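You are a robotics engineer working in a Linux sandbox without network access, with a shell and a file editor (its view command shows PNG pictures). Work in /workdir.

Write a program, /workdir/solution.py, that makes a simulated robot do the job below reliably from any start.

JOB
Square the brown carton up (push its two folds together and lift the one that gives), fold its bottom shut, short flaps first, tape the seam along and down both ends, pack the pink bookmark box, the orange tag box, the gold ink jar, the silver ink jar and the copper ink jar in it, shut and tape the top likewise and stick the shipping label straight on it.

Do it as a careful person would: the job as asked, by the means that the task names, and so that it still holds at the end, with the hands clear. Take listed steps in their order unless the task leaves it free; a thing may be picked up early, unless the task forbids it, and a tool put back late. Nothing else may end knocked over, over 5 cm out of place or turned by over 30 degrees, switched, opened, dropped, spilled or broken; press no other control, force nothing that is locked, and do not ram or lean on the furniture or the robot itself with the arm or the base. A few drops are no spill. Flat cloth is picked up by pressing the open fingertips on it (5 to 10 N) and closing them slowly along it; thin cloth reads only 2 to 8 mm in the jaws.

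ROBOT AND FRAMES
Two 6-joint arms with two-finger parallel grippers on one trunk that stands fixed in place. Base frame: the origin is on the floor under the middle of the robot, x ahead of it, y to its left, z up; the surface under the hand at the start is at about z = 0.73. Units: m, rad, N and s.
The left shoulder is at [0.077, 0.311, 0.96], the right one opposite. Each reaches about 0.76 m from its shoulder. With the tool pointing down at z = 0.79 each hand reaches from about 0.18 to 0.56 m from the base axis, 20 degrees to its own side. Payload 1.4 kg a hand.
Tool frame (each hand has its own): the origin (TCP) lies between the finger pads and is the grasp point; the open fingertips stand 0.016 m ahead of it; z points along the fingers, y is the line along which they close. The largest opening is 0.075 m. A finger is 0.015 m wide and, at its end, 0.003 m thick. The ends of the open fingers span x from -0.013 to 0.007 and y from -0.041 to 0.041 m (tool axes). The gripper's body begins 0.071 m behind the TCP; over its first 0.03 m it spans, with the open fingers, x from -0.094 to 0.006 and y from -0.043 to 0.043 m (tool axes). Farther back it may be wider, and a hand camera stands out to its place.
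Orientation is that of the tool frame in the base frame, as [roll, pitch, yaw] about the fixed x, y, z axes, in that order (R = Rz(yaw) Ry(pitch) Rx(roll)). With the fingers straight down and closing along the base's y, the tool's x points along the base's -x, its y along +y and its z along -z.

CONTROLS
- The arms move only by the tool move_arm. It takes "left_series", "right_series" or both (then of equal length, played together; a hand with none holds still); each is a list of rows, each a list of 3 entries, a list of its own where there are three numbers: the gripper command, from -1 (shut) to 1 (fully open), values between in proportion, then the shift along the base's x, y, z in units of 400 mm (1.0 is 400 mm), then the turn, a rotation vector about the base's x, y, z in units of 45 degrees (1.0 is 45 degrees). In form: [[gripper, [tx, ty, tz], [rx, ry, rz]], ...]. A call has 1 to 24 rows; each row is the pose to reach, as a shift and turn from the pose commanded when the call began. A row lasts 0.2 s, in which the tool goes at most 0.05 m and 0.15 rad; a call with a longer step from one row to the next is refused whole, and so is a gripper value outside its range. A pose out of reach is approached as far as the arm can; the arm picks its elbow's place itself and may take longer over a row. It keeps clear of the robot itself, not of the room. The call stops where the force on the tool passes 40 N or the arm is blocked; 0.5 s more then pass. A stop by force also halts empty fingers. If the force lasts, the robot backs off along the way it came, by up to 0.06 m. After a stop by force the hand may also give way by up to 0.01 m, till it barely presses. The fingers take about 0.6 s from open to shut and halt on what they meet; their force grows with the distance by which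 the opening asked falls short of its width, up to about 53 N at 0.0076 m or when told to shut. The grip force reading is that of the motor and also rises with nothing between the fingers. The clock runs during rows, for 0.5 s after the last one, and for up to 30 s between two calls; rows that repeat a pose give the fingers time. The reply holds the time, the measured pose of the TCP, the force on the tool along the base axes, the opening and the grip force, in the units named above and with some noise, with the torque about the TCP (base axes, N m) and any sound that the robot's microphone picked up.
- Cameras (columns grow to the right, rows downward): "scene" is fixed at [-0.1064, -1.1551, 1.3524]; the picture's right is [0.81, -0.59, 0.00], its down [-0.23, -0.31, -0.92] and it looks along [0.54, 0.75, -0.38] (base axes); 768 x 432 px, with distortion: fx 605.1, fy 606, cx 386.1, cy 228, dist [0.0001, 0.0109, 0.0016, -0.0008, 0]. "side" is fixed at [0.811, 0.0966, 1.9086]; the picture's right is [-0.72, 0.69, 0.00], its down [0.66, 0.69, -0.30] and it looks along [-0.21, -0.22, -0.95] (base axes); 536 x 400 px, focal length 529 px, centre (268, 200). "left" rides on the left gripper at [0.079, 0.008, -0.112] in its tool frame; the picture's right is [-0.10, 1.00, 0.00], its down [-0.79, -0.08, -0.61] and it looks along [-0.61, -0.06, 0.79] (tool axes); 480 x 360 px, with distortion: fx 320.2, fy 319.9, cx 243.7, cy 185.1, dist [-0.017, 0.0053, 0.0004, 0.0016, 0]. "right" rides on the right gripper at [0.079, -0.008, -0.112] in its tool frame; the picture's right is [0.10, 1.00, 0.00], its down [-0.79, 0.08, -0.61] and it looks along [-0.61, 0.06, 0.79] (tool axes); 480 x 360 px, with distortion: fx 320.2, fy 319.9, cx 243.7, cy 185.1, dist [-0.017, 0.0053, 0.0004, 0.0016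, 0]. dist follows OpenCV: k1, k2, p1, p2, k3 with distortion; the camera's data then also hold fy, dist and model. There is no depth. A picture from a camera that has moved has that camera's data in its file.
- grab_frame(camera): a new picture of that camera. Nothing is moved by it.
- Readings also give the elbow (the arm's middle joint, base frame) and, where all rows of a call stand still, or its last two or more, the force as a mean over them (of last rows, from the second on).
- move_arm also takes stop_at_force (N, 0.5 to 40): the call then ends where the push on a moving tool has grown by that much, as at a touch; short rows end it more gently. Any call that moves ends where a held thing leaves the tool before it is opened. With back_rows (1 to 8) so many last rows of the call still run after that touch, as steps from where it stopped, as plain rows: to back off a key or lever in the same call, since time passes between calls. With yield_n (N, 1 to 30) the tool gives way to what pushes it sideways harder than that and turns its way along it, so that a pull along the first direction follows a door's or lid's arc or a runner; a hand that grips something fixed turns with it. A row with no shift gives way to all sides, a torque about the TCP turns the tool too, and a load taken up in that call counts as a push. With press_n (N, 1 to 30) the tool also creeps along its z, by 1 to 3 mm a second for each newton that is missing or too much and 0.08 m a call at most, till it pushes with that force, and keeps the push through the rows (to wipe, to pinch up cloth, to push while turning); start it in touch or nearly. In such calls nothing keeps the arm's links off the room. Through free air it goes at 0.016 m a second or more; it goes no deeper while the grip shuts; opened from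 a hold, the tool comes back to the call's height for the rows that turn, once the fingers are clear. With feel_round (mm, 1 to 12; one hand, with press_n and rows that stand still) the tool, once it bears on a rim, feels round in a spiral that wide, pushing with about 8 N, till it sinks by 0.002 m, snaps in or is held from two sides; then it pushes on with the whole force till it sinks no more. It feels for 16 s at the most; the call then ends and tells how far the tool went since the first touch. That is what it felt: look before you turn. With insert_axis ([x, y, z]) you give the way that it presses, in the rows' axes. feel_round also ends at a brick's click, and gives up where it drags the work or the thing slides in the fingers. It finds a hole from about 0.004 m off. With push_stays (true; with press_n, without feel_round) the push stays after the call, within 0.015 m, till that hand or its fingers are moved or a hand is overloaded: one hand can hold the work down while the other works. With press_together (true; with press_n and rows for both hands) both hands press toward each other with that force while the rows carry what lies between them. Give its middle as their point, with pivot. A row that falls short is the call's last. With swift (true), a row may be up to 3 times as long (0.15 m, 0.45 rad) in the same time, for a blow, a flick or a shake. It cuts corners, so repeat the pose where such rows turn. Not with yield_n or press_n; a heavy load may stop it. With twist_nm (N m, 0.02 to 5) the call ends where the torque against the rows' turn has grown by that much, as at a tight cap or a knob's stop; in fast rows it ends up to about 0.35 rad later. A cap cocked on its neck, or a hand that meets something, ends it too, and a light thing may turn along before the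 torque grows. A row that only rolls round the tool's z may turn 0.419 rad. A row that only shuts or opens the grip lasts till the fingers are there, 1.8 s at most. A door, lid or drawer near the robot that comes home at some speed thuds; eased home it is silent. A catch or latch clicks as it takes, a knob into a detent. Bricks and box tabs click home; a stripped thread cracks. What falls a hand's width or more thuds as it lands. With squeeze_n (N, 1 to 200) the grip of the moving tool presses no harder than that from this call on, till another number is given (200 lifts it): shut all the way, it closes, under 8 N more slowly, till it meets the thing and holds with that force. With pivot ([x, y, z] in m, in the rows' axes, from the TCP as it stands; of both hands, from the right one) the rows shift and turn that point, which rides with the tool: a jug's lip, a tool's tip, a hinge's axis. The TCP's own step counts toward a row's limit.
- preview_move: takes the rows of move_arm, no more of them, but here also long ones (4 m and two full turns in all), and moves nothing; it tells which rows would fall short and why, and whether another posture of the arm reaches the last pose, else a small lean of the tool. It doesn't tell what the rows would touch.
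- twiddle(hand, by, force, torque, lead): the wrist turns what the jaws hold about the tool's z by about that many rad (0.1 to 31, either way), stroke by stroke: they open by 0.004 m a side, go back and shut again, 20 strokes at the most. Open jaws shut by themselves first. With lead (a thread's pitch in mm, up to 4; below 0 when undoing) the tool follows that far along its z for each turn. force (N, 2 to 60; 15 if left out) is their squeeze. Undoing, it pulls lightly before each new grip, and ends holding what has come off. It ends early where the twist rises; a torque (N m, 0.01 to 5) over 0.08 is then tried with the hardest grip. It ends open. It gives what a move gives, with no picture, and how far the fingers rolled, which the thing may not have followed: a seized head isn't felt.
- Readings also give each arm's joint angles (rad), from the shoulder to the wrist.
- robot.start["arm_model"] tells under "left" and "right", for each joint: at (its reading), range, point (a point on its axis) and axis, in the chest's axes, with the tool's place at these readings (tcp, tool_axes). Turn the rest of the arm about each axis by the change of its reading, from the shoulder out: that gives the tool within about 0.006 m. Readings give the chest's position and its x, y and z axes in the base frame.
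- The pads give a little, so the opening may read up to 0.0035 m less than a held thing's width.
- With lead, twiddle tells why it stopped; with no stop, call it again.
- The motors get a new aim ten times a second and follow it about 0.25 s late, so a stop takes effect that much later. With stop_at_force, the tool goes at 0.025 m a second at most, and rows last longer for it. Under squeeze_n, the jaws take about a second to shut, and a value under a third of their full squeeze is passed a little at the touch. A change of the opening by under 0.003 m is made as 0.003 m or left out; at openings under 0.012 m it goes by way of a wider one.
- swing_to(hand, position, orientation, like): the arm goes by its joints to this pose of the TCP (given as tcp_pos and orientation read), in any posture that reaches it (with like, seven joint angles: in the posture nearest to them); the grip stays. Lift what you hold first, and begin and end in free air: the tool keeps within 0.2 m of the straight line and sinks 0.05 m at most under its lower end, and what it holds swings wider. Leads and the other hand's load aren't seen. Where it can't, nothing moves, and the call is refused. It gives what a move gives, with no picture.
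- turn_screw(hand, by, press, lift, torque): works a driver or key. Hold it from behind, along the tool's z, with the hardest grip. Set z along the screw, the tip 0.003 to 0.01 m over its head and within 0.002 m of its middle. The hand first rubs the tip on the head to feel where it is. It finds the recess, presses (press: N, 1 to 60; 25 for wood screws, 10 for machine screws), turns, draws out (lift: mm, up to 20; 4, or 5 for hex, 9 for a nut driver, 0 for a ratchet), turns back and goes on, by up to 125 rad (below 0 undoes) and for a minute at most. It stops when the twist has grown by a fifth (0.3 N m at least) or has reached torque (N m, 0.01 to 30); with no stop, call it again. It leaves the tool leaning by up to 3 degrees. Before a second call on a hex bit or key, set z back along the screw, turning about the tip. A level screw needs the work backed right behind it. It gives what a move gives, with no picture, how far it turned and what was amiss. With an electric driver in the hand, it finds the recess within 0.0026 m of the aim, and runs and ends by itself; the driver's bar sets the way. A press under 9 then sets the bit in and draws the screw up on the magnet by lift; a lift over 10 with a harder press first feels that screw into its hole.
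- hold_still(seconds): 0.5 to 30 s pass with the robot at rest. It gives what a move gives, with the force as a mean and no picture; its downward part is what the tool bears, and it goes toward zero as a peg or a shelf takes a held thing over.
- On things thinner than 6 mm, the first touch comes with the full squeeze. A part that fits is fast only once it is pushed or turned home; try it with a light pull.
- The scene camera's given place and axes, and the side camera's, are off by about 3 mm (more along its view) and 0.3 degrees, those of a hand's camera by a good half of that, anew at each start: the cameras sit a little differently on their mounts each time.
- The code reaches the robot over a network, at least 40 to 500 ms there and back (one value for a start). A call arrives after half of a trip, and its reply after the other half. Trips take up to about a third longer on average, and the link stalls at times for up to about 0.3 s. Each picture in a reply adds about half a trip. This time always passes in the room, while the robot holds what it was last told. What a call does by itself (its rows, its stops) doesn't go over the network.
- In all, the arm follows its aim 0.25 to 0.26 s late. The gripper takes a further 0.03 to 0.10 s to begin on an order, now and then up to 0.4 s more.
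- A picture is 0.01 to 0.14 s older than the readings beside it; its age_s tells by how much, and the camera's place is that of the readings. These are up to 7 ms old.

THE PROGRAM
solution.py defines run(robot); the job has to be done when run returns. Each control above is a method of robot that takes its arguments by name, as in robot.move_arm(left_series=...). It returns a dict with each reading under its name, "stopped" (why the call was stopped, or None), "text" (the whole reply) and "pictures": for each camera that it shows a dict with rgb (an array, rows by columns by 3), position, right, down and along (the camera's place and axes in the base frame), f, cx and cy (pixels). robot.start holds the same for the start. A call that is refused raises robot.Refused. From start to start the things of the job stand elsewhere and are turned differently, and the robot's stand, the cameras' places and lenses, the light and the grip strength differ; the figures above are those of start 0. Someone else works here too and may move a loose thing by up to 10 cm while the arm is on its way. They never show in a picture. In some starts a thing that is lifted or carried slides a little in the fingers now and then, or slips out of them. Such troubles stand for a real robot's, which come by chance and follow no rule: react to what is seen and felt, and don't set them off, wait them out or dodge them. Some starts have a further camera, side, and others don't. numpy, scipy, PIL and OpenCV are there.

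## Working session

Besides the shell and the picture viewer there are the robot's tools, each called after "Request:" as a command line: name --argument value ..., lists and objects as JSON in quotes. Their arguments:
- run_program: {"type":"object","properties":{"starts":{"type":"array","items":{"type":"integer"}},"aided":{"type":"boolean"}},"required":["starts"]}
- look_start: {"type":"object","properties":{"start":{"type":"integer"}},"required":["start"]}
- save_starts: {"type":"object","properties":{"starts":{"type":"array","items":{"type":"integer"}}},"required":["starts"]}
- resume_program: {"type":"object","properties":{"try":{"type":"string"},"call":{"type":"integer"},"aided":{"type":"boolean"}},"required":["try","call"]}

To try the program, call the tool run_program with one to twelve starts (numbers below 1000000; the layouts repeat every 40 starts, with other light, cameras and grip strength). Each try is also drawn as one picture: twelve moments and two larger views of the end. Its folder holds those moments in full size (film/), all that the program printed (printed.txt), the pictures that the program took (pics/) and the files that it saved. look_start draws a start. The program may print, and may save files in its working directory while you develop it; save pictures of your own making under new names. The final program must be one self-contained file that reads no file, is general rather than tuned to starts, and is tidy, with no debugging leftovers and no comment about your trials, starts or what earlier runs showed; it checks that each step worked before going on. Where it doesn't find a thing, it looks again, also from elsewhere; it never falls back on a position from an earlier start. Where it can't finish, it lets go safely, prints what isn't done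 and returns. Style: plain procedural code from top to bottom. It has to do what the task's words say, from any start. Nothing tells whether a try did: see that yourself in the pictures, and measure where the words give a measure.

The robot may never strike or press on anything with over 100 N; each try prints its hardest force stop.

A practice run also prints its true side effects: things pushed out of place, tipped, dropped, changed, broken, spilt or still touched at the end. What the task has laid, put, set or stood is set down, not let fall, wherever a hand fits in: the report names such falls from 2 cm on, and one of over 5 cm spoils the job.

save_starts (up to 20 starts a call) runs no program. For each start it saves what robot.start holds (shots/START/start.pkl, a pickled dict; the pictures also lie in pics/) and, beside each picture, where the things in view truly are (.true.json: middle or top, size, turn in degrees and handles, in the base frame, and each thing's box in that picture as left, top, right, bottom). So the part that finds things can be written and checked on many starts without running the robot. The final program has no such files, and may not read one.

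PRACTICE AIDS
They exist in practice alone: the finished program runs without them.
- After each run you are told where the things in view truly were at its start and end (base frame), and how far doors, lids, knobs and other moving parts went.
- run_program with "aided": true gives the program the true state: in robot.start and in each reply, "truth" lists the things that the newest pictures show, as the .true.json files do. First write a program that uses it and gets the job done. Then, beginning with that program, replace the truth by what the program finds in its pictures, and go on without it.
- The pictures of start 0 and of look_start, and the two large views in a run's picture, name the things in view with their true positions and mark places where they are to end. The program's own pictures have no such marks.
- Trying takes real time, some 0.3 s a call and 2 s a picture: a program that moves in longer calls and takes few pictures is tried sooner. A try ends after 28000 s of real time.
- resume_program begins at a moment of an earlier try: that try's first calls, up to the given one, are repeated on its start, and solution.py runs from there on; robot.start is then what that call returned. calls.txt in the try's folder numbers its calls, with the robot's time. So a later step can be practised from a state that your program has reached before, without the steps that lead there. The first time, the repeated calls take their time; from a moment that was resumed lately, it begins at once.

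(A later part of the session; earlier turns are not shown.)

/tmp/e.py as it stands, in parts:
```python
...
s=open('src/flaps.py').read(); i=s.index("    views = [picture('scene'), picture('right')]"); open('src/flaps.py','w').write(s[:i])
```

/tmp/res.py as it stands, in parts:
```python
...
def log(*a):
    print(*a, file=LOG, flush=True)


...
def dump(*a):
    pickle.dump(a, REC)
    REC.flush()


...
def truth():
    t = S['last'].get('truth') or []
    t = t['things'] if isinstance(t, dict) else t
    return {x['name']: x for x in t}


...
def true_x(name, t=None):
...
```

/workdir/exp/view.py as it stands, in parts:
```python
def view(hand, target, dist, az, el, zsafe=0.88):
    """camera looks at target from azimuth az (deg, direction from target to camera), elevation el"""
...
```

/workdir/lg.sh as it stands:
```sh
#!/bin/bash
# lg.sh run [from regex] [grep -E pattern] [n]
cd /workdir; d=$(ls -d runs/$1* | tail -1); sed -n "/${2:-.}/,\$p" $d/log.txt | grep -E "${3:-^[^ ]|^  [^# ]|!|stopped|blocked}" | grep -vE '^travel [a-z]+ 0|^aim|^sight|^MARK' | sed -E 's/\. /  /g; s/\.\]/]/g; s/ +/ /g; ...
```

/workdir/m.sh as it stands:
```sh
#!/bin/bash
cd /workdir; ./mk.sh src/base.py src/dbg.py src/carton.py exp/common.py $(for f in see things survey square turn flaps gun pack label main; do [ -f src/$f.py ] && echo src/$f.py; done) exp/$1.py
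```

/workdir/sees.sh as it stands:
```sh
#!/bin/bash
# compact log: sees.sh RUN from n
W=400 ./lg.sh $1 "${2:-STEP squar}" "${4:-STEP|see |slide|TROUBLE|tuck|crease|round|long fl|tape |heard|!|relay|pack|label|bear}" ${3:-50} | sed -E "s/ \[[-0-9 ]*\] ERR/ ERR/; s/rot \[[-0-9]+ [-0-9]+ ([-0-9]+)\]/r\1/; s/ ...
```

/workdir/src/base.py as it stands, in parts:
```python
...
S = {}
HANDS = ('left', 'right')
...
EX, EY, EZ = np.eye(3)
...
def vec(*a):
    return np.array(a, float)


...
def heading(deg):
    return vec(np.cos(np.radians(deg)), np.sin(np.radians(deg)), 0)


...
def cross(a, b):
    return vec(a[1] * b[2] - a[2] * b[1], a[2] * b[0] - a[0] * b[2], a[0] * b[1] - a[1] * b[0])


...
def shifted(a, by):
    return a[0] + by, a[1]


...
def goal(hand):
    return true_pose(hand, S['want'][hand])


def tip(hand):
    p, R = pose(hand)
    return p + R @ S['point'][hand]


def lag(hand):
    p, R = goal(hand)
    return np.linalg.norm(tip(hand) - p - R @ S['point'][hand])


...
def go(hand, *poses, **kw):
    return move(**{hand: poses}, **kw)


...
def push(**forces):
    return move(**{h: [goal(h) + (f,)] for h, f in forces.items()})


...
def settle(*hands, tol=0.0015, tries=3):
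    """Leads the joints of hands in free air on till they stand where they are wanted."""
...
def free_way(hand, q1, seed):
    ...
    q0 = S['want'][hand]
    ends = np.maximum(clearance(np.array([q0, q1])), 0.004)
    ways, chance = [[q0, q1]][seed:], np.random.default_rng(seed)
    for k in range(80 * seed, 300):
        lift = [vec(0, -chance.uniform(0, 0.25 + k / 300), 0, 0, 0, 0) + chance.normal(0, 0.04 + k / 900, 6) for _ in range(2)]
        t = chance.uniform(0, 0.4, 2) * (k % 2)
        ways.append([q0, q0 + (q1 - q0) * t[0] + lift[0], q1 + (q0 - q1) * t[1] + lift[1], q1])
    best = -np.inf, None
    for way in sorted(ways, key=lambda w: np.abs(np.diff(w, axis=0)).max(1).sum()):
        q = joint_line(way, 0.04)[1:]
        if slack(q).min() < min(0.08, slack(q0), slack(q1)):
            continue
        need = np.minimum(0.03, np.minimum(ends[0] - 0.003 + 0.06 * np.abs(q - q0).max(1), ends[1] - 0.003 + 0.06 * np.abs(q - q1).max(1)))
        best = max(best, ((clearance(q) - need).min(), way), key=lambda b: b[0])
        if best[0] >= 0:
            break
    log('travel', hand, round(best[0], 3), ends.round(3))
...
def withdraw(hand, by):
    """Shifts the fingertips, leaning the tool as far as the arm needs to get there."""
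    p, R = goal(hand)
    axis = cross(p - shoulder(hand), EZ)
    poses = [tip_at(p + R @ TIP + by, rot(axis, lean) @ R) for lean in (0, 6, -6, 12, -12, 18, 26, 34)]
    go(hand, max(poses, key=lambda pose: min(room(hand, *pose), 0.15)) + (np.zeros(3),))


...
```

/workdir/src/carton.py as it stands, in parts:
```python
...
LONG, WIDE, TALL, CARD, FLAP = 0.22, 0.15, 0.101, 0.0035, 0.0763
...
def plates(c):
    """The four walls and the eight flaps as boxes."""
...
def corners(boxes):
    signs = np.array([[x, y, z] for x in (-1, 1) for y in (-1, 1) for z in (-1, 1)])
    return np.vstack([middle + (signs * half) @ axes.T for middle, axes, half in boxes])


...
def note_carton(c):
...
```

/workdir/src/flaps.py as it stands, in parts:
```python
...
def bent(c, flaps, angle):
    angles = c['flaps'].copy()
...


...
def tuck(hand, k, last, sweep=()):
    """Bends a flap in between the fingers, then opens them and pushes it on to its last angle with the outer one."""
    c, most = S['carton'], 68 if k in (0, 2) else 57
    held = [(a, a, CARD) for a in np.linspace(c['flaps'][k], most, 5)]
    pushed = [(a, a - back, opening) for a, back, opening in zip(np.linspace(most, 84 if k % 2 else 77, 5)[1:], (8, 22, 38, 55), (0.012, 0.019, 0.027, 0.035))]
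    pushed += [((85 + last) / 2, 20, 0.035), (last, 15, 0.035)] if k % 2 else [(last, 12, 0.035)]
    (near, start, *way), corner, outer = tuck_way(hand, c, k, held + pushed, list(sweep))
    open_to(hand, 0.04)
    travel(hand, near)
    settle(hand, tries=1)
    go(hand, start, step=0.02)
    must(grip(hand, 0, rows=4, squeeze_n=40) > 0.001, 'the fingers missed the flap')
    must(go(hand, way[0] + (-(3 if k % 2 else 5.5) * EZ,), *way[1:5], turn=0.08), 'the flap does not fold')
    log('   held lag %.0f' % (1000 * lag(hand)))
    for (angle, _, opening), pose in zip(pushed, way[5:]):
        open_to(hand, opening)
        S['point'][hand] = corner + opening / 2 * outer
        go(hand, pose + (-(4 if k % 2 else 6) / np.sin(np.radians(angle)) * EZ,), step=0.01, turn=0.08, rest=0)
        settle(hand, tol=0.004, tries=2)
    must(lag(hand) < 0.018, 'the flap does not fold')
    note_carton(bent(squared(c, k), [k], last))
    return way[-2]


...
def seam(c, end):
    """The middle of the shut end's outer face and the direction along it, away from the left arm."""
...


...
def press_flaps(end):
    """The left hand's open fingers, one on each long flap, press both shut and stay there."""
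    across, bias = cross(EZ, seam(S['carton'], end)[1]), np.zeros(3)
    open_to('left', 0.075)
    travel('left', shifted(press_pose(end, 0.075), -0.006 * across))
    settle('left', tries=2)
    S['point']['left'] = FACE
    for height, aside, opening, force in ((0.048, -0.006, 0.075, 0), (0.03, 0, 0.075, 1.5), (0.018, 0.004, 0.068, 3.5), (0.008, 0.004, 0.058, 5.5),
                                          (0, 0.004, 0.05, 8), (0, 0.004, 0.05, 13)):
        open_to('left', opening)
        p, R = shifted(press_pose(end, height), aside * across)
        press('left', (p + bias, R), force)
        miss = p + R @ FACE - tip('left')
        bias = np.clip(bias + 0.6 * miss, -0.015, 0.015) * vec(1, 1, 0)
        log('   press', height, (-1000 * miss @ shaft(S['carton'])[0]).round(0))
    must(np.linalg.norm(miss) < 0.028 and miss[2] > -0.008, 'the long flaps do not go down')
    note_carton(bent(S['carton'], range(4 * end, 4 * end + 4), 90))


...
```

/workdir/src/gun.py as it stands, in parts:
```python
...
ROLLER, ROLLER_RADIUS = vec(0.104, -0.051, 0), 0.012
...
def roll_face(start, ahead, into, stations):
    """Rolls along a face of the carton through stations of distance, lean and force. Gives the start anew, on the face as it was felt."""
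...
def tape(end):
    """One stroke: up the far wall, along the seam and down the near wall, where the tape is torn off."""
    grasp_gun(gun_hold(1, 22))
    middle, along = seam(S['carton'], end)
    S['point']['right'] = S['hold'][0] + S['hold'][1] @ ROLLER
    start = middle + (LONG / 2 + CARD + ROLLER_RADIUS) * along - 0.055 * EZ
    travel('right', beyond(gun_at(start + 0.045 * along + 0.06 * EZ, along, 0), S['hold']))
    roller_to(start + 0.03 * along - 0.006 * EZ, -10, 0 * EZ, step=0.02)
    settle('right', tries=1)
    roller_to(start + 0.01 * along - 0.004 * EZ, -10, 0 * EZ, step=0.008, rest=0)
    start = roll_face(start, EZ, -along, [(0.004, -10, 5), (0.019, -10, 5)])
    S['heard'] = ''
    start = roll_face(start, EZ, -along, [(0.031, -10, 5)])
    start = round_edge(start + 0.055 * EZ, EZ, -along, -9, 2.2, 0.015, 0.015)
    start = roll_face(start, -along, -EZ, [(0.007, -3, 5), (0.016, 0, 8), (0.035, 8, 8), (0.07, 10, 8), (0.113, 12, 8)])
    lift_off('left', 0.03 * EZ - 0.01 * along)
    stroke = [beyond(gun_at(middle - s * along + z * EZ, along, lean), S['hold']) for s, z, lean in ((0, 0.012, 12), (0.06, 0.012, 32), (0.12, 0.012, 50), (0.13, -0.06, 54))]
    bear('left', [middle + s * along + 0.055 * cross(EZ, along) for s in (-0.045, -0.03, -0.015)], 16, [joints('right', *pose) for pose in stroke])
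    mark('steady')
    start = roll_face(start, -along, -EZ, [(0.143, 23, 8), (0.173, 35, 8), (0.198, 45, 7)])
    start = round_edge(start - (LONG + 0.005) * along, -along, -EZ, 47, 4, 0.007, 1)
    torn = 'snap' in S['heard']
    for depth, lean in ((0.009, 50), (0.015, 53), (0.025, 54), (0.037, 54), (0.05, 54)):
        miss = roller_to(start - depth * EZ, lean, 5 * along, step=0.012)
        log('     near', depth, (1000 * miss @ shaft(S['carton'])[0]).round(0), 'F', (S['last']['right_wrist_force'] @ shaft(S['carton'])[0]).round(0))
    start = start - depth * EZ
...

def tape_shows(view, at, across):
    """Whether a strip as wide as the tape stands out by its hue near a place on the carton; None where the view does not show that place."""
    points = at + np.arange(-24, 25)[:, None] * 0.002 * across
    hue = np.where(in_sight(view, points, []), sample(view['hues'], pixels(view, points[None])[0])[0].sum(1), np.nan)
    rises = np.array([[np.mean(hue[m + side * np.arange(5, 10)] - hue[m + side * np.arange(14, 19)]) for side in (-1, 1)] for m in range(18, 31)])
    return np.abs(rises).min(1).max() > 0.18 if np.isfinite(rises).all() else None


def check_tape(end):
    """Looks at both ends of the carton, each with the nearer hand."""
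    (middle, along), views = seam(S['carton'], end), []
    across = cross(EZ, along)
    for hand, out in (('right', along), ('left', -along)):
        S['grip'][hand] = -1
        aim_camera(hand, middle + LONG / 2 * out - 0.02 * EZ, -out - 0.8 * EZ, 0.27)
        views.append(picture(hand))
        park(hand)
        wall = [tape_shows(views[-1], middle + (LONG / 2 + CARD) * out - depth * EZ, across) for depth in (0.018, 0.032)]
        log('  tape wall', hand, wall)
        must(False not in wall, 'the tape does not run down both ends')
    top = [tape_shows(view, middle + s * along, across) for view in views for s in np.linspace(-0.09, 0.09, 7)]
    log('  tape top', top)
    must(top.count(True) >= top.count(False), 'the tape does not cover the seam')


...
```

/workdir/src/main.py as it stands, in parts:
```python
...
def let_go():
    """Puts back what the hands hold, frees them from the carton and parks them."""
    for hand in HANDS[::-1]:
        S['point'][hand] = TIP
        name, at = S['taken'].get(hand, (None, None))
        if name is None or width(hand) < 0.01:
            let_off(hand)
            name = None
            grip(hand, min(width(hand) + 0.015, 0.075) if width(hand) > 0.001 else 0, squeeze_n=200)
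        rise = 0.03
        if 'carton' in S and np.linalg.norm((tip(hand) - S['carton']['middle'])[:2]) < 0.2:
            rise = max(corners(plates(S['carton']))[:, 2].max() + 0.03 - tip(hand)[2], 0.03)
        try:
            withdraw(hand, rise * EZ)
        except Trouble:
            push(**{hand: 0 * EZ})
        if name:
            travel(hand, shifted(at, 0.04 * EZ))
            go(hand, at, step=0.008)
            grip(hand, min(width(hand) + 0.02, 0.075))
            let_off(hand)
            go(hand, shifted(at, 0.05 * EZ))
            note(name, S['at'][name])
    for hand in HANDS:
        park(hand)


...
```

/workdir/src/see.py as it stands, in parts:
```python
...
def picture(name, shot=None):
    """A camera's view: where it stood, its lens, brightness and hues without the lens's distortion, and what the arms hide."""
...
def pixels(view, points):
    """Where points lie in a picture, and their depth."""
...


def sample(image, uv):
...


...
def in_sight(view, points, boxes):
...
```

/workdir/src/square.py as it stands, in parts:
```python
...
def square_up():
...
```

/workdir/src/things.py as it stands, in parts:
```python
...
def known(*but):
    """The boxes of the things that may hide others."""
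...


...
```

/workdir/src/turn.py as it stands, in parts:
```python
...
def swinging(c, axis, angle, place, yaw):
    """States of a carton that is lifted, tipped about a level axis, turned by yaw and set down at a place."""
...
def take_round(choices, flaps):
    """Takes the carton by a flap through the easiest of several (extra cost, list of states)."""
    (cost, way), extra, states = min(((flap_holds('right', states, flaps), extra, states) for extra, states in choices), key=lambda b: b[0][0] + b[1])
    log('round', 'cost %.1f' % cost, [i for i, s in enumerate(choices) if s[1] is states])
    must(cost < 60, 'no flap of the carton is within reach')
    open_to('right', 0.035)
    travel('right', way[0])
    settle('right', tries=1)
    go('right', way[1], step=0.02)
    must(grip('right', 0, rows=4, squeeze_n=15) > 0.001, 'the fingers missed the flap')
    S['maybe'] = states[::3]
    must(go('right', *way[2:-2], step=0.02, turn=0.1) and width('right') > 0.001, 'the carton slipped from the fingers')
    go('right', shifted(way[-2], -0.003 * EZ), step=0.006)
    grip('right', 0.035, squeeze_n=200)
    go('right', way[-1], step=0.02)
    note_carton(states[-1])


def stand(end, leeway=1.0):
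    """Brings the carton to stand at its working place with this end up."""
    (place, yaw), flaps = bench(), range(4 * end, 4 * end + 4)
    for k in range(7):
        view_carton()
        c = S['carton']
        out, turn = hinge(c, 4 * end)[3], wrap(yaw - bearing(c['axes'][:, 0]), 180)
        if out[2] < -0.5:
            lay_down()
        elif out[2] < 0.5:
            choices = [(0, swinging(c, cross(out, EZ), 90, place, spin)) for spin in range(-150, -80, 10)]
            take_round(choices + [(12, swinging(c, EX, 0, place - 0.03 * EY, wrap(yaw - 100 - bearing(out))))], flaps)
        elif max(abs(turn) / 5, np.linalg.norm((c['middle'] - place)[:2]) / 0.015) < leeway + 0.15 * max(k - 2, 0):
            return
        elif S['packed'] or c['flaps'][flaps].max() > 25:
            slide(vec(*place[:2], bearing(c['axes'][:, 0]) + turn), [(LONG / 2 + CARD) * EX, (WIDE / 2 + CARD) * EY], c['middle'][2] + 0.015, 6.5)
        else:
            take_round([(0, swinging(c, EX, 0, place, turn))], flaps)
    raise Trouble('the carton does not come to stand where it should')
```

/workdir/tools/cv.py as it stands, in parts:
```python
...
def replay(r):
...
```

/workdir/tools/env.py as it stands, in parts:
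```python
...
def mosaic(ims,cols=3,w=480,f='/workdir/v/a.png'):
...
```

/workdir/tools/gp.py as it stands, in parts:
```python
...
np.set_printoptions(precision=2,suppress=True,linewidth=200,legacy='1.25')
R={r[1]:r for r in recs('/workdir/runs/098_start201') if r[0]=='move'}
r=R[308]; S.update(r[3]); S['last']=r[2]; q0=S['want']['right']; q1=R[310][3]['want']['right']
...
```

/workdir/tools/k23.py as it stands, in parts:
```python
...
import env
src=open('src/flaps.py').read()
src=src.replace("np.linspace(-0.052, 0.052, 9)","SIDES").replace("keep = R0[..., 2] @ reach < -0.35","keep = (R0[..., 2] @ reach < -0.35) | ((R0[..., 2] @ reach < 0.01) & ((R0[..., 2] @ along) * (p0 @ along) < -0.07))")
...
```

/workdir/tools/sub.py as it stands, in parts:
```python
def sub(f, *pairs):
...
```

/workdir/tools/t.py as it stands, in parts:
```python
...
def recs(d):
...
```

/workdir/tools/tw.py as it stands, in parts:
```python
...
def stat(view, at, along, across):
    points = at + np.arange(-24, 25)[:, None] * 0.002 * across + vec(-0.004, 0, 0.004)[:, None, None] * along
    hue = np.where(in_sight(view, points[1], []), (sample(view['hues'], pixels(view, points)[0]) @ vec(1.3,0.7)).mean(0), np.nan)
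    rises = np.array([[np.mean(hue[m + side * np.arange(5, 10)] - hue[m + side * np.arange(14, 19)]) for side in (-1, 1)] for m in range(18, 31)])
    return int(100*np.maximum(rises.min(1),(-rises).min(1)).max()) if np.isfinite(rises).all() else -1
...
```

```bash
cd /workdir; python3 - <<'E'
exec(open('tools/sub.py').read())
sub('src/gun.py',
("def tape_shows(view, at, across):","def tape_shows(view, at, along, across):"),
("""    points = at + np.arange(-24, 25)[:, None] * 0.002 * across
    hue = np.where(in_sight(view, points, []), sample(view['hues'], pixels(view, points[None])[0])[0].sum(1), np.nan)
""","""    points = at + np.arange(-24, 25)[:, None] * 0.002 * across + vec(-0.004, 0, 0.004)[:, None, None] * along
    hue = np.where(in_sight(view, points[1], []), sample(view['hues'], pixels(view, points)[0]).mean(0) @ vec(1.3, 0.7), np.nan)
"""),
("return np.abs(rises).min(1).max() > 0.18 if","return max(rises.min(1).max(), (-rises).min(1).max()) > 0.09 if"),
("""    \"\"\"Looks at both ends of the carton, each with the nearer hand.\"\"\"
    (middle, along), views = seam(S['carton'], end), []""","""    \"\"\"Looks at the seam and at both ends of the carton, each with the nearer hand.\"\"\"
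    (middle, along), views = seam(S['carton'], end), [picture('scene')]"""),
("- depth * EZ, across) for depth","- depth * EZ, EZ, across) for depth"),
("middle + s * along, across) for view","middle + s * along, along, across) for view"),
("    start = middle + (LONG / 2 + CARD + ROLLER_RADIUS) * along - 0.055 * EZ\n","    across = cross(EZ, along)\n    start = middle + (LONG / 2 + CARD + ROLLER_RADIUS) * along + 0.004 * across - 0.055 * EZ\n"),
("start = roll_face(start, -along, -EZ, [(0.007, -3, 5)","start = roll_face(start + 0.003 * across, -along, -EZ, [(0.007, -3, 5)"),
("0.055 * cross(EZ, along) for s in (-0.045","0.058 * across for s in (-0.045"),
)
sub('src/flaps.py',
("(0.03, 0, 0.075, 1.5), (0.018, 0.004, 0.068, 3.5), (0.008, 0.004, 0.058, 5.5),","(0.03, 0.005, 0.075, 1.5), (0.018, 0.01, 0.068, 3.5), (0.008, 0.008, 0.058, 5.5),"),
("    go(hand, start, step=0.02)\n","    go(hand, start, step=0.01)\n"),
("    log('   held lag %.0f' % (1000 * lag(hand)))\n","    note_carton(bent(c, [k], max(c['flaps'][k], 30)))\n"),
("""        go(hand, pose + (-(4 if k % 2 else 6) / np.sin(np.radians(angle)) * EZ,), step=0.01, turn=0.08, rest=0)
        settle(hand, tol=0.004, tries=2)
""","""        # A short flap that is still steep is only pressed down, as the empty carton would slide away from a push.
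        steep = k % 2 and angle < 85
        go(hand, shifted(pose, -0.004 * steep * EZ) + (-(4 if k % 2 else 6) / np.sin(np.radians(angle)) * EZ,), step=0.01, turn=0.08, rest=0)
        settle(hand, tol=0.004, tries=0 if steep else 2)
"""))
sub('src/turn.py',
("    go('right', way[1], step=0.02)\n","    go('right', way[1], step=0.008)\n"),
("""        elif out[2] < 0.5:
""","""        elif out[2] < 0.5 and c['opened'] < 76:
            square_up()
        elif out[2] < 0.5:
"""),
("[(12, swinging(c, EX, 0, place - 0.03 * EY","[(12 + 8 * k, swinging(c, EX, 0, place - 0.03 * EY"))
sub('src/main.py',
("""        rise = 0.03
        if 'carton' in S and np.linalg.norm((tip(hand) - S['carton']['middle'])[:2]) < 0.2:
            rise = max(corners(plates(S['carton']))[:, 2].max() + 0.03 - tip(hand)[2], 0.03)
        try:
            withdraw(hand, rise * EZ)
""","""        try:
            if 'carton' in S and np.linalg.norm((tip(hand) - S['carton']['middle'])[:2]) < 0.2:
                if not name:
                    withdraw(hand, 0.015 * EZ - 0.05 * goal(hand)[1][:, 2])
                withdraw(hand, max(corners(plates(S['carton']))[:, 2].max() + 0.03 - tip(hand)[2], 0.01) * EZ)
            else:
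                withdraw(hand, 0.03 * EZ)
"""))
sub('src/base.py',("key=lambda w: np.abs(np.diff(w, axis=0)).max(1).sum()","key=lambda w: np.linalg.norm(np.diff(w, axis=0), axis=1).sum()"))
E
cat src/pack.py; ./sees.sh 098_start204 "STEP packing the silver" 50 "STEP|TROUBLE|fit |pack|held"
```

```text
# ---------------------------------------------------------------- packing

SIZES = {'pink': vec(0.16, 0.056, 0.024), 'orange': vec(0.11, 0.055, 0.032),
         'gold': vec(0.039, 0.039, 0.04), 'silver': vec(0.039, 0.039, 0.04), 'copper': vec(0.039, 0.039, 0.04)}
JARS = ('gold', 'silver', 'copper')
# Where each thing goes: along the seam, across it and above the floor. The near end stays free for its flap to be creased.
BERTHS = {'pink': vec(0.02, 0.039, 0), 'orange': vec(0.05, -0.026, 0),
          'gold': vec(0.078, 0.033, 0.024), 'silver': vec(0.034, 0.033, 0.024), 'copper': vec(0.066, -0.026, 0.032)}
FLOOR = TABLE + 2 * CARD


def item_holds(name, leans, rolls=(0,), offsets=(0,)):
    """Tool poses on a thing, in its own frame; the hand leans toward its camera, which is on the thing's -x side."""
    depth = SIZES[name][2] / 2 - (0.016 if name == 'pink' else 0.019)
    holds = [tip_at(vec(offset, 0, depth + 0.02 * abs(np.sin(np.radians(roll)))), rot(EX, roll) @ rot(EY, -lean) @ frame(-EZ, -EX))
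             for lean in leans for roll in rolls for offset in offsets]
    return np.array([h[0] for h in holds]), np.array([h[1] for h in holds])


def spins(name):
    """The turns about the upright that leave a thing as it is."""
    return np.array([rot(EZ, a) for a in range(0, 360, 15 if name in JARS else 180)])


def lift_costs(hand, name, place, axes, holds):
    """For each hold and each spin, the tool's pose on a thing that stands at a place, and what speaks against it."""
    A = axes @ spins(name)
    p, R = place + np.einsum('sij,hj->hsi', A, holds[0]), A[None] @ holds[1][:, None]
    flat, opening = (p.reshape(-1, 3), R.reshape(-1, 3, 3)), min(SIZES[name][1] + 0.022, 0.075)
    cost = sum(pose_costs(hand, flat[0] + rise * EZ, flat[1], obstacles(name)[1:], None, opening) for rise in (0.003, 0.06))
    cost = cost + 300 * np.maximum(TABLE + 0.035 - (flat[0] + flat[1] @ vec(0.079, 0, -0.115))[:, 2], 0)
    return p, R, cost.reshape(p.shape[:2])


def shaft(c):
    """The open carton's walls and flaps as thick blocks, with the axes along and across its seam."""
    along = seam(c, 1)[1]
    A, high = np.stack([along, cross(EZ, along), EZ], 1), (TALL + FLAP) / 2
    middle = c['middle'] * vec(1, 1, 0) + (TABLE + high) * EZ
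    return A, [box(middle + side * (half + 0.1) * A[:, i], A, np.r_[np.roll([0.1, 0.3], i), high]) for i, half in enumerate((LONG / 2, WIDE / 2)) for side in (-1, 1)]


def berth_ways(name, holds):
    """For each hold, the easiest way out of the carton from the thing's berth: its cost and the tool's poses."""
    c = S['carton']
    A, walls = shaft(c)
    size, best = SIZES[name], [(np.inf, None)] * len(holds[0])
    foot = c['middle'] * vec(1, 1, 0) + FLOOR * EZ + A @ BERTHS[name]
    shape, packed = hand_shape('right', size[1] + 0.004)[16:], [S['things'][n][0] for n in SIZES if n != name and n in S['things']]
    rises = np.linspace(0, FLOOR + TALL + FLAP + 0.008 - foot[2], 12)
    for roll, yaw in [(roll * np.sign(BERTHS[name][1]), yaw) for roll in (5, 10, 15, 20, 25) for yaw in ((-8, 0, 8) if name in JARS else (0,))]:
        B = A @ rot(EX, roll) @ rot(EZ, yaw)
        middle = foot + (np.abs(B[2]) @ size / 2) * EZ - np.sin(np.radians(roll)) * size[2] / 2 * A[:, 1]
        for slant, lean in ((0, 0), (0.3, 0), (0, 12)):
            turn = np.array([rot(cross(foot - shoulder('right'), EZ), np.interp(rise, [0.075, 0.18], [0, lean])) @ B for rise in rises])
            R = turn[:, None] @ holds[1]
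            p = middle + holds[0] @ turn.swapaxes(1, 2) + rises[:, None, None] * (EZ * (1 - slant) + slant * R[0, :, :, 2] / R[0, :, 2:, 2])
            q = joints('right', p, R)
            middles, radii, _ = arm_balls('right', q, shape)
            clear = (np.minimum(gaps(middles, walls + obstacles('carton', *SIZES)), gaps(middles, packed + walls[:1]) + 0.012) - radii).min((0, 2))
            cost = (np.maximum(0.016 - clear, 0) / 0.004) ** 2 + (np.maximum(0.2 - slack(q).min(0), 0) / 0.1) ** 2 + (roll / 25) ** 2 + lean / 50
            cost[slack(q).min(0) < 0.04] = np.inf
            best = [min(old, (cost[i], list(zip(p[:, i], R[:, i]))), key=lambda b: b[0]) for i, old in enumerate(best)]
    return best


def packing_holds(name):
    return item_holds(name, range(-6, 49, 3)) if name in JARS else item_holds(name, range(0, 41, 4), offsets=(-0.015, 0, 0.015))


def surface(place, axes, size):
    """The height of what a thing would stand on there, or None if it is not all on the table or all in the tray."""
    feet = place + np.array([[x, y, 0] for x in (-0.5, 0, 0.5) for y in (-0.5, 0.5)]) * size @ axes.T
    middle, tray, half = S['things']['tray'][0]
    inside = (half[:2] - np.abs((feet - middle) @ tray)[:, :2]).min(1)
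    if inside.min() > 0.016:
        return TABLE + 0.004
    if inside.max() < -0.01 and feet[:, 0].min() > S['edge'] + 0.008:
        return TABLE


def relay_plan(hand, name, goodness):
    """Where a hand had best put a thing for the right one to pack it: cost, the tool's poses at both places, and the thing's new place and turn."""
    place, axes, half = S['things'][name][0]
    if name in JARS:
        holds = item_holds(name, range(0, 55, 9))
    else:
        holds = item_holds(name, range(-30, 51, 10), (-14, -7, 0, 7, 14) if name == 'orange' else (-6, 0, 6), (0,) if name == 'orange' else (-0.025, 0, 0.025))
    p, R, take = lift_costs(hand, name, place, axes, holds)
    take += (4 * (holds[1][:, 2, 1] / 0.24) ** 2 + 30 * np.abs((holds[0] + holds[1] @ TIP)[:, 0]))[:, None]
    if take.min() > 40:
        return np.inf, hand, None, None, None
    others, spots = [b for n, boxes in S['things'].items() if n not in (name, 'tray') for b in boxes], []
    for x in np.arange(0.27, 0.56, 0.02):
        for y in np.arange(-0.12, 0.16, 0.02):
            for yaw in (0,) if name in JARS else range(-30, 91, 15):
                A = rot(EZ, yaw)
                z = surface(vec(x, y, 0), A, 2 * half)
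                if z and gaps(vec(x, y, z + half[2]) + np.linspace(-1, 1, 5)[:, None] * (half[0] - half[1]) * A[:, 0], others).min() > half[1] + 0.018:
                    reach = [np.linalg.norm((vec(x, y, 0) - shoulder(h))[:2]) for h in HANDS]
                    spots.append((max((reach[0] - 0.03) * (hand == 'left'), reach[1], 0.4) + 0.0003 * abs(yaw - 20), vec(x, y, z + half[2]), A))
    best, spots = (np.inf, hand, None, None, None), sorted(spots, key=lambda s: s[0])
    for _, spot, A in spots[:60:5 if name in JARS else 2]:
        p2, R2, put = lift_costs(hand, name, spot, A, holds)
        i = (take.min(1) + put.min(1)).argmin()
        cost = take[i].min() + put[i].min() + (lift_costs('right', name, spot, A, packing_holds(name))[2].min(1) + goodness).min()
        if cost < best[0]:
            best = cost, hand, (p[i, take[i].argmin()], R[i, take[i].argmin()]), (p2[i, put[i].argmin()], R2[i, put[i].argmin()]), vec(*spot[:2], bearing(A[:, 0]))
    return best


def pick(hand, name, at):
    """Takes a thing up with the tool at this pose."""
    open_to(hand, min(SIZES[name][1] + 0.022, 0.075))
    travel(hand, shifted(at, 0.05 * EZ))
    settle(hand, tries=2)
    off = recheck(name, hand)
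    must(off, 'the %s was moved' % TITLES[name])
    at, (place, axes, half) = within(off, at), S['things'][name][0]
    go(hand, shifted(at, 0.022 * EZ), step=0.015, rest=0)
    go(hand, at, step=0.006)
    settle(hand, tries=1)
    must(abs(grip(hand, 0, rows=5, squeeze_n=25) - SIZES[name][1] + 0.001) < 0.005, 'the fingers missed the %s' % TITLES[name])
    del S['things'][name]
    line = place + np.linspace(-1, 1, 5)[:, None] * (half[0] - half[1]) * axes[:, 0]
    S['held'][hand] = np.c_[(line - at[0]) @ at[1], np.full(5, half[2])]
    S['load'][hand], S['taken'][hand] = vec(0, 0, 0.016, 0.8), (name, at)
    must(go(hand, shifted(at, 0.06 * EZ), step=0.015), 'the %s slipped from the fingers' % TITLES[name])


def release(hand, name, at, opening):
    S['load'][hand] = np.zeros(4)
    go(hand, shifted(at, -0.002 * EZ), step=0.004)
    must(width(hand) > SIZES[name][1] - 0.01, 'the %s slipped from the fingers' % TITLES[name])
    grip(hand, SIZES[name][1] + opening)
    let_off(hand)


def pack(name):
    """Puts a thing into the carton with the right hand; where that cannot take it well, it is brought nearer first."""
    if name not in S['things']:
        seek(name, [picture(camera) for camera in S['fixed']])
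    view_carton()
    holds = packing_holds(name)
    ways = berth_ways(name, holds)
    goodness = np.array([w[0] for w in ways])
    p, R, cost = lift_costs('right', name, *S['things'][name][0][:2], holds)
    if (cost.min(1) + goodness).min() > goodness.min() + 1.5:
        total, hand, take, put, spot = min((relay_plan(hand, name, goodness) for hand in HANDS), key=lambda relay: relay[0])
        log('relay', hand[0] + name, 'cost %.1f' % (total - goodness.min()), spot)
        if total < (cost.min(1) + goodness).min() + 2:
            park('right')
            pick(hand, name, take)
            travel(hand, shifted(put, 0.05 * EZ))
            go(hand, shifted(put, 0.012 * EZ), step=0.015)
            settle(hand, tries=1)
            release(hand, name, put, 0.02)
            go(hand, shifted(put, 0.05 * EZ), step=0.02)
            note(name, spot)
            park('left')
            p, R, cost = lift_costs('right', name, *S['things'][name][0][:2], holds)
    i, j = np.unravel_index((cost + goodness[:, None]).argmin(), cost.shape)
    way = ways[i][1]
    log('pack', name, 'cost %.1f %.1f' % (cost[i, j], goodness[i]))
    must(cost[i, j] + goodness[i] < 60, 'the %s is out of reach' % TITLES[name])
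    pick('right', name, (p[i, j], R[i, j]))
    travel('right', way[-1])
    settle('right', tries=2)
    go('right', *way[-2:5:-1], step=0.015)
    settle('right', tries=1)
    go('right', *way[5:0:-1], step=0.012)
    release('right', name, way[0], 0.009)
    go('right', *way[1:], step=0.012)
    S['packed'].append(name)
    A = shaft(S['carton'])[0]
    note(name, vec(*(S['carton']['middle'] + A @ BERTHS[name])[:2], bearing(A[:, 0])), FLOOR - TABLE + BERTHS[name][2])
    t = truth().get(NAMES[name])
    log('packed', name, t and ((1000 * (t['centre'] - S['carton']['middle']) @ A).round(0), t['centre'][2], t['tilt'], wrap(t['yaw'] - bearing(A[:, 0]), 180)))
STEP packing the silver ink jar 514 968.6
 fit silver [0.4912 0.1091 0 ] 0.20 doubt 2.8 [(left, 874)] ERR -7 4 0
 fit silver [0.5926 0.169 0 ] 0.27 doubt 7.3 [(left, 0)] ERR 95 64 0
 fit silver [0.5097 0.0994 0 ] 0.04 doubt 4.3 [(left, 710)] ERR 12 -6 0
 fit silver [0.503 0.1058 0 ] 0.13 doubt 3.2 [(left, 772)] ERR 5 1 0
 fit silver [0.2312 0.194 0 ] 0.31 doubt 7.3 [(scene, 105)] ERR -267 89 0
 fit silver [0.2439 0.1927 0 ] 0.24 doubt 7.3 [(scene, 101)] ERR -254 88 0
 fit silver [0.3806 0.1106 0 ] 0.00 doubt 17.8 [(scene, 64)] ERR -117 6 0
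 fit silver [0.2294 0.1998 0 ] 0.00 doubt 9.7 [(left, 1134)] ERR -269 95 0
 fit silver [0.8091 -0.1654 0 ] 0.33 doubt 5.5 [(side, 246)] ERR 311 -270 0
 fit silver [0.5121 0.1029 0 ] 0.09 doubt 3.4 [(left, 790)] ERR 14 -2 0
 fit silver [0.2294 0.1998 0 ] 0.00 doubt 9.7 [(left, 1134)] ERR -269 95 0
 fit silver [0.8091 -0.1654 0 ] 0.33 doubt 5.5 [(side, 246)] ERR 311 -270 0
 fit silver [0.5294 0.2761 0 ] 0.31 doubt 3.0 [(left, 881)] ERR 31 171 0
TROUBLE 531 the silver ink jar was moved
STEP packing the silver ink jar 537 1011.9
pack silver cost inf 139.6
TROUBLE 541 the silver ink jar is out of reach
STEP packing the silver ink jar 547 1029.7
pack silver cost inf 139.6
TROUBLE 551 the silver ink jar is out of reach
```

```bash
cd /workdir; sed -n 76,230p src/see.py; ./sees.sh 098_start200 "STEP packing the silver" 12 "STEP|TROUBLE|fit |pack|held"; cd tools; python3 - <<'E'
from cv import *
ims=[]
for run,a,b in (('204',514,531),('200',500,560)):
  k=0
  for r in recs('/workdir/runs/098_start'+run):
    if r[0]=='snap' and a<r[1]<b and r[2] in HANDS and 'silver ink jar' in {t['name'] for t in (r[5]['things'] if isinstance(r[5],dict) else r[5])}:
        v=replay(r); t=true_x('silver',truth()); 
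        if t is None: continue
        uv,z=pixels(v,vec(t[0],t[1],.77)[None])
        if z[0]<.33 and 0<uv[0,0]<480 and 0<uv[0,1]<300 and k<3:
            k+=1; im=r[3]['rgb'][...,::-1].copy(); cv2.putText(im,'%s %d'%(run,r[1]),(5,25),0,.8,(0,255,255),2); ims.append(im)
mosaic(ims,3,480)
E
```

```text
def crossings(origin, points, boxes):
    """For rays from an origin through points, the share of the way at which each enters each box, or infinity."""
    middle, axes, half = [np.array(part) for part in zip(*boxes)]
    start, way = np.einsum('bi,bij->bj', origin - middle, axes), np.einsum('ni,bij->nbj', points - origin, axes) + 1e-12
    near, far = ((-np.sign(way) * half - start) / way).max(-1), ((np.sign(way) * half - start) / way).min(-1)
    return np.where((near < far) & (near > 0), near, np.inf)


def in_sight(view, points, boxes):
    origin, (uv, depth) = view['pose'][0], pixels(view, points)
    rays, balls = points - origin, view['arms'][:, :3] - origin
    length = np.linalg.norm(rays, axis=1)
    along = np.clip(rays @ balls.T / length[:, None], 0, length[:, None])
    hidden = ((balls ** 2).sum(1) - 2 * along * (rays @ balls.T) / length[:, None] + along ** 2 < view['arms'][:, 3] ** 2).any(1)
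    if len(boxes):
        hidden |= crossings(origin, points, boxes).min(1) < 1
    return (depth > 0.03) & (sample(view['free'], uv[None])[0] > 0) & ~hidden


def balance(view, parts):
    """Notes the hue that the table has round the flat carton in this camera, and how much warmer the carton is."""
    line = contour(view, parts, [], 0.005)
    if len(line['points']) > 30:
        table, card = [np.median(sample(view['hues'], pixels(view, line['points'][None] + side * line['out'])[0])[0], 0) for side in (0.025, -0.015)]
        S['cast'].setdefault(view['name'], []).append(np.r_[table, np.clip((card - table).sum(), 0.12, 0.3)])


# ---------------------------------------------------------------- fitting shapes to pictures

def vertices(parts):
    """A part is a box, its colour, and CUBE or DRUM for its form."""
    return [middle + (form * half) @ axes.T for (middle, axes, half), _, form in parts]


def contour(view, parts, others, spacing):
    """Points on the outlines of parts, each between two vertices, with the direction out of the outline.
    Where others is a list of boxes, only the points that the view shows."""
    origin, rows, first, every = view['pose'][0], [np.zeros((0, 4))], 0, vertices(parts)
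    for i, ends in enumerate(every):
        uv, depth = pixels(view, ends)
        if depth.min() > 0.02:
            a = cv2.convexHull(uv.astype(np.float32), returnPoints=False)[:, 0]
            b = np.roll(a, -1)
            lengths = np.linalg.norm(ends[b] - ends[a], axis=1)
            gone = np.arange(spacing / 2, lengths.sum(), spacing)
            j = np.searchsorted(lengths.cumsum(), gone)
            rows.append(np.c_[first + a[j], first + b[j], 1 - (lengths.cumsum()[j] - gone) / lengths[j], np.full(len(j), i)])
        first += len(ends)
    rows, every = np.vstack(rows), np.vstack(every)
    (a, b, part), share = rows[:, [0, 1, 3]].T.astype(int), rows[:, 2:3]
    points = every[a] + (every[b] - every[a]) * share
    out = np.cross(every[b] - every[a], points - origin)
    out /= np.linalg.norm(out, axis=1, keepdims=True) + 1e-12
    line = dict(a=a, b=b, share=share, points=points, out=out, colour=np.array([p[1] for p in parts])[part])
    if not len(points):
        return dict(line, backed=np.zeros(0, bool))
    hits = crossings(origin, points + 0.003 * out, [p[0] for p in parts])
    hits[np.arange(len(part)), part] = np.inf
    hits[(np.array([p[1] for p in parts]) != line['colour'][:, None]) & (hits > 0.98)] = np.inf
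    behind = (hits.min(1) - 1) * np.linalg.norm(points - origin, axis=1)
    keep = (behind > 0.012) & (others is None or in_sight(view, points, others))
    return {key: value[keep] for key, value in dict(line, backed=np.isfinite(behind)).items()}


def colours(view, line, uv):
    """How much pixels have the colour of the outline's point that they belong to; the points run along the first axis."""
    found = np.zeros(uv.shape[:-1], np.float32)
    for colour in set(line['colour']):
        found[line['colour'] == colour] = sample(likeness(view, colour), uv[line['colour'] == colour])
    return found


def edges(view, line, reach):
    """The likeliest edge within a reach of each point of an outline: how far out it lies, how sure it is, and a pixel's size there."""
    pixel = pixels(view, line['points'])[1] / view['K'][0, 0]
    count = int(max(reach / np.median(pixel), 1.5) * 2)
    offsets = np.arange(-count - 6, count + 7) / 2
    uv = pixels(view, line['points'][:, None] + (pixel[:, None] * offsets)[..., None] * line['out'][:, None])[0]
    look, own, free = sample(view['look'], uv), np.clip(colours(view, line, uv), 0, 1), sample(view['free'], uv)
    drop, lit = look[:, 4:-8] - look[:, 8:-4], np.isin(line['colour'], ('card', 'white'))[:, None]
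    change = np.where(lit, np.maximum(drop @ vec(1, 0.4, 0.6), 0), np.linalg.norm(drop, axis=-1))
    maybe = np.maximum(own, sample(view['glare'], uv))
    inner, outer = np.maximum(maybe[:, :-12], maybe[:, 2:-10]), np.minimum(own[:, 12:], own[:, 10:-2])
    inner = np.maximum(inner, 0.8 * ramp(look[:, :-12, 0] / (look[:, 12:, 0] + 1), 1.1, 1.3) * np.isin(line['colour'], ('card', 'tan'))[:, None])
    sure = change / (change + 0.1 * np.maximum(look[:, :-12, 0], look[:, 12:, 0]) + 3) * (0.15 + 0.85 * inner) * (1 - np.where(line['backed'][:, None], 0.4, 0.75 * outer * ~lit)) * free[:, 6:-6]
    sure[:, 1:-1] *= (change[:, 1:-1] >= change[:, 2:]) & (change[:, 1:-1] >= change[:, :-2])
    j = 1 + (sure * np.exp(-0.5 * (offsets[6:-6] * 2 / count) ** 2))[:, 1:-1].argmax(1)
    i = np.arange(len(j))
    before, peak, after = change[i, j - 1], change[i, j], change[i, j + 1]
    fine = np.clip((after - before) / (4 * peak - 2 * before - 2 * after + 1e-9), -0.5, 0.5)
    return (offsets[j + 6] + fine / 2) * pixel, sure[i, j], pixel


def cover(view, parts, move, margin):
    """How well an outline parts its colour from the rest, for each of many ways in which move shifts its points."""
    line = contour(view, parts, None, 1.5 * margin)
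    line = {key: value[~line['backed']] for key, value in line.items()}
    if not len(line['points']):
        return 0
    inner, outer = [pixels(view, move(line['points'] + side * margin * line['out']).swapaxes(0, 1))[0] for side in (-1, 1)]
    return ((np.clip(colours(view, line, inner) - colours(view, line, outer), -0.5, 1) - 0.2) * sample(view['free'], inner) * sample(view['free'], outer)).sum(0)


def search(make, views, others, middle, extent, step, yaws, count=1):
    """Of the free places within an extent of a middle and these turns, those few at which make(x, y, yaw) covers its colours best."""
    shifts = np.array([[x, y, 0] for x in np.arange(-extent[0], extent[0], step) for y in np.arange(-extent[1], extent[1], step)])
    scores, peaks = np.zeros((len(yaws), len(shifts))), []
    for view in views:
        for i, yaw in enumerate(yaws):
            scores[i] += cover(view, make(vec(*middle[:2], yaw)), lambda points: points + shifts[:, None], step)
    if len(others):
        scores[:, gaps(make(vec(*middle[:2], 0))[0][0][0] + shifts, others) < 0.01] = -np.inf
    for _ in range(count):
        i, j = np.unravel_index(scores.argmax(), scores.shape)
        peaks.append(vec(*(middle[:2] + shifts[j, :2]), yaws[i]))
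        scores[np.ix_(np.abs(wrap(np.asarray(yaws) - yaws[i])) < 25, np.linalg.norm(shifts - shifts[j], axis=1) < 3 * step)] = -np.inf
    return peaks


def refine(make, x, spread, views, others, slops, reaches, spacing=0.007, blur=0.001):
    """Fits the numbers x of the shape make(x) to the edges in views, each of which may be off by its slop in place and turn.
    Edges may seem to lie out by blur pixels. Gives x, the share of the outline that was found,
    and for all numbers (x, then six a view, then its blur) their changes and what is known of them."""
    n, prior = len(x), np.concatenate([spread] + [np.repeat(slop, 3) for slop in slops] + [np.full(len(views), blur)])
    change = np.zeros(len(prior))
    for reach in reaches:
        parts = make(x + change[:n])
        slopes = np.stack([np.vstack(vertices(make(x + change[:n] + 0.01 * d))) - np.vstack(vertices(parts)) for d in np.diag(spread)] or [np.vstack(vertices(parts))], -1)[..., :n] / 0.01
        rows, found = [np.zeros((0, len(prior) + 3))], []
        for i, view in enumerate(views):
            view = dict(view, pose=nudged(view['pose'], change[n + 6 * i:n + 6 * i + 6]))
            line = contour(view, parts, others, spacing)
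            if len(line['points']) > 3:
                miss, sure, pixel = edges(view, line, reach)
                J = np.zeros((len(miss), len(prior)))
                J[:, :n] = np.einsum('ni,nij->nj', line['out'], slopes[line['a']] + (slopes[line['b']] - slopes[line['a']]) * line['share'][..., None])
                J[:, n + 6 * i:n + 6 * i + 6] = -np.c_[line['out'], np.cross(line['points'] - view['pose'][0], line['out'])] * np.repeat(slops[i], 3)
                J[:, i - len(views)], miss = blur * pixel, miss - change[i - len(views)] * pixel
                rows.append(np.c_[J, miss, sure ** 2, np.hypot(pixel, 0.0007)])
                found += list(((sure > 0.25) & (np.abs(miss) < 2 * pixel + 0.001))[~line['backed']])
        rows, step = np.vstack(rows), np.zeros(len(prior))
        J, (miss, sure, size) = rows[:, :-3], rows[:, -3:].T
        for tolerance in (1, 0.5, 0.3, 0.25):
            weight = sure / size ** 2 / (1 + ((miss - J @ step) / np.maximum(tolerance * reach, size)) ** 2) ** 2
            information = J.T * weight @ J + np.eye(len(prior))
            step = np.linalg.solve(information, J.T @ (weight * miss) - change / prior)
        change += step * prior
    return x + change[:n], np.sum(found) / (len(found) + 8), change, information / np.outer(prior, prior)
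STEP packing the silver ink jar 521 1233.3
 fit silver [0.5495 0.0894 0 ] 0.09 doubt 2.9 [(left, 867)] ERR -4 -7 0
 fit silver [0.5553 0.0925 0 ] 0.13 doubt 3.6 [(left, 814)] ERR 1 -3 0
 fit silver [0.5634 0.0693 0 ] 0.13 doubt 4.0 [(left, 733)] ERR 9 -27 0
 fit silver [0.5387 0.0721 0 ] 0.19 doubt 2.6 [(left, 1054)] ERR -15 -24 0
 fit silver [0.24 -0.475 0 ] 0.00 doubt 20.0 [(side, 0), (scene, 0)] ERR -314 -571 0
 fit silver [0.2033 -0.6077 0 ] 0.11 doubt 16.4 [(side, 0), (scene, 0)] ERR -351 -704 0
 fit silver [0.2415 -0.516 0 ] 0.43 doubt 6.5 [(side, 60)] ERR -312 -612 0
 fit silver [0.2386 -0.4742 0 ] 0.09 doubt 6.0 [(right, 492)] ERR -315 -570 0
 fit silver [0.2049 -0.61 0 ] 0.00 doubt 14.7 [(right, 402)] ERR -349 -706 0
 fit silver [0.3331 -0.6677 0 ] 0.22 doubt 8.0 [(side, 233)] ERR -221 -764 0
 fit silver [0.2386 -0.4742 0 ] 0.09 doubt 6.0 [(right, 492)] ERR -315 -570 0
```

View /workdir/v/a.png

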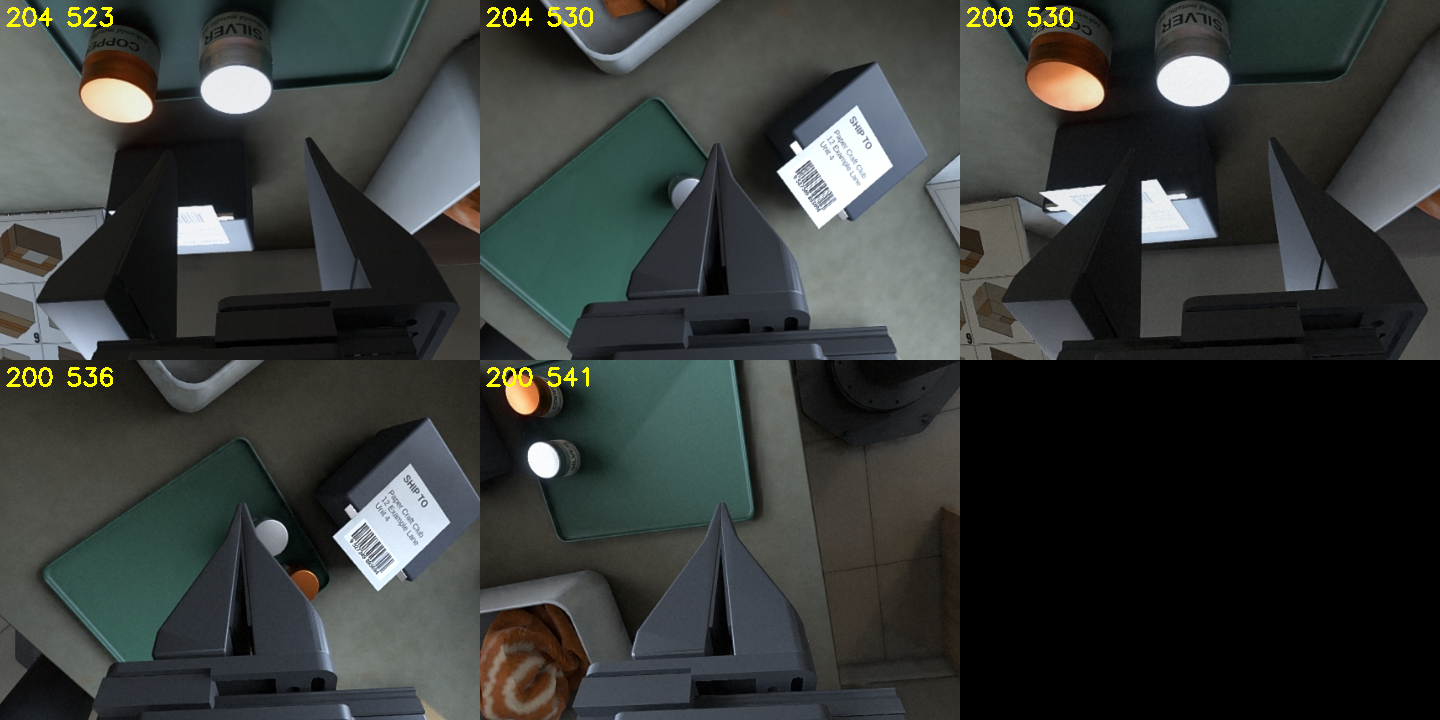

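```bash
cd /workdir/tools; cat > jd.py <<'E'
"""collects hand views of the jars"""
from cv import *
import glob
out=[]
for d in sorted(glob.glob('/workdir/runs/0[89]*')):
    try: rs=[r for r in recs(d) if r[0]=='snap' and r[2] in HANDS and len(r)>7]
    except Exception as e: continue
    k=0
    for r in rs:
        S.update(r[7]); S['last']=dict(r[4]); T=truth()
        if 'silver ink jar' not in T or not S.get('cast',{}).get(r[2]): continue
        t=T['silver ink jar']
        if t['centre'][2]>.757: continue
        try: v=replay(r)
        except Exception: continue
        P=vec(*t['centre'][:2],.774)+0.018*np.array([heading(a) for a in range(0,360,30)]); s=P.mean(0)-v['pose'][0]
        w=in_sight(v,P,known('silver')).mean()*v['K'][0,0]*s[2]**2/np.linalg.norm(s)**3
        if w>300 and (w>600 or k<2): k+=1; out.append((d[-12:],w,r))
print(len(out),sum(o[1]>600 for o in out),len({o[0] for o in out}))
pickle.dump(out,open('/workdir/v/jd.pkl','wb'))
ims=[]
for d,w,r in out[::max(1,len(out)//72)][:72]:
    v=replay(r); t=truth()['silver ink jar']; uv,z=pixels(v,vec(*t['centre'][:2],.77)[None]); h=int(.04/z[0]*320)
    im=cv2.getRectSubPix(r[3]['rgb'][...,::-1].copy(),(2*h,2*h),tuple(uv[0].tolist())); ims.append(cv2.resize(im,(100,100)))
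mosaic(ims,12,100)
E
python3 jd.py
```

```text
82 75 31
```

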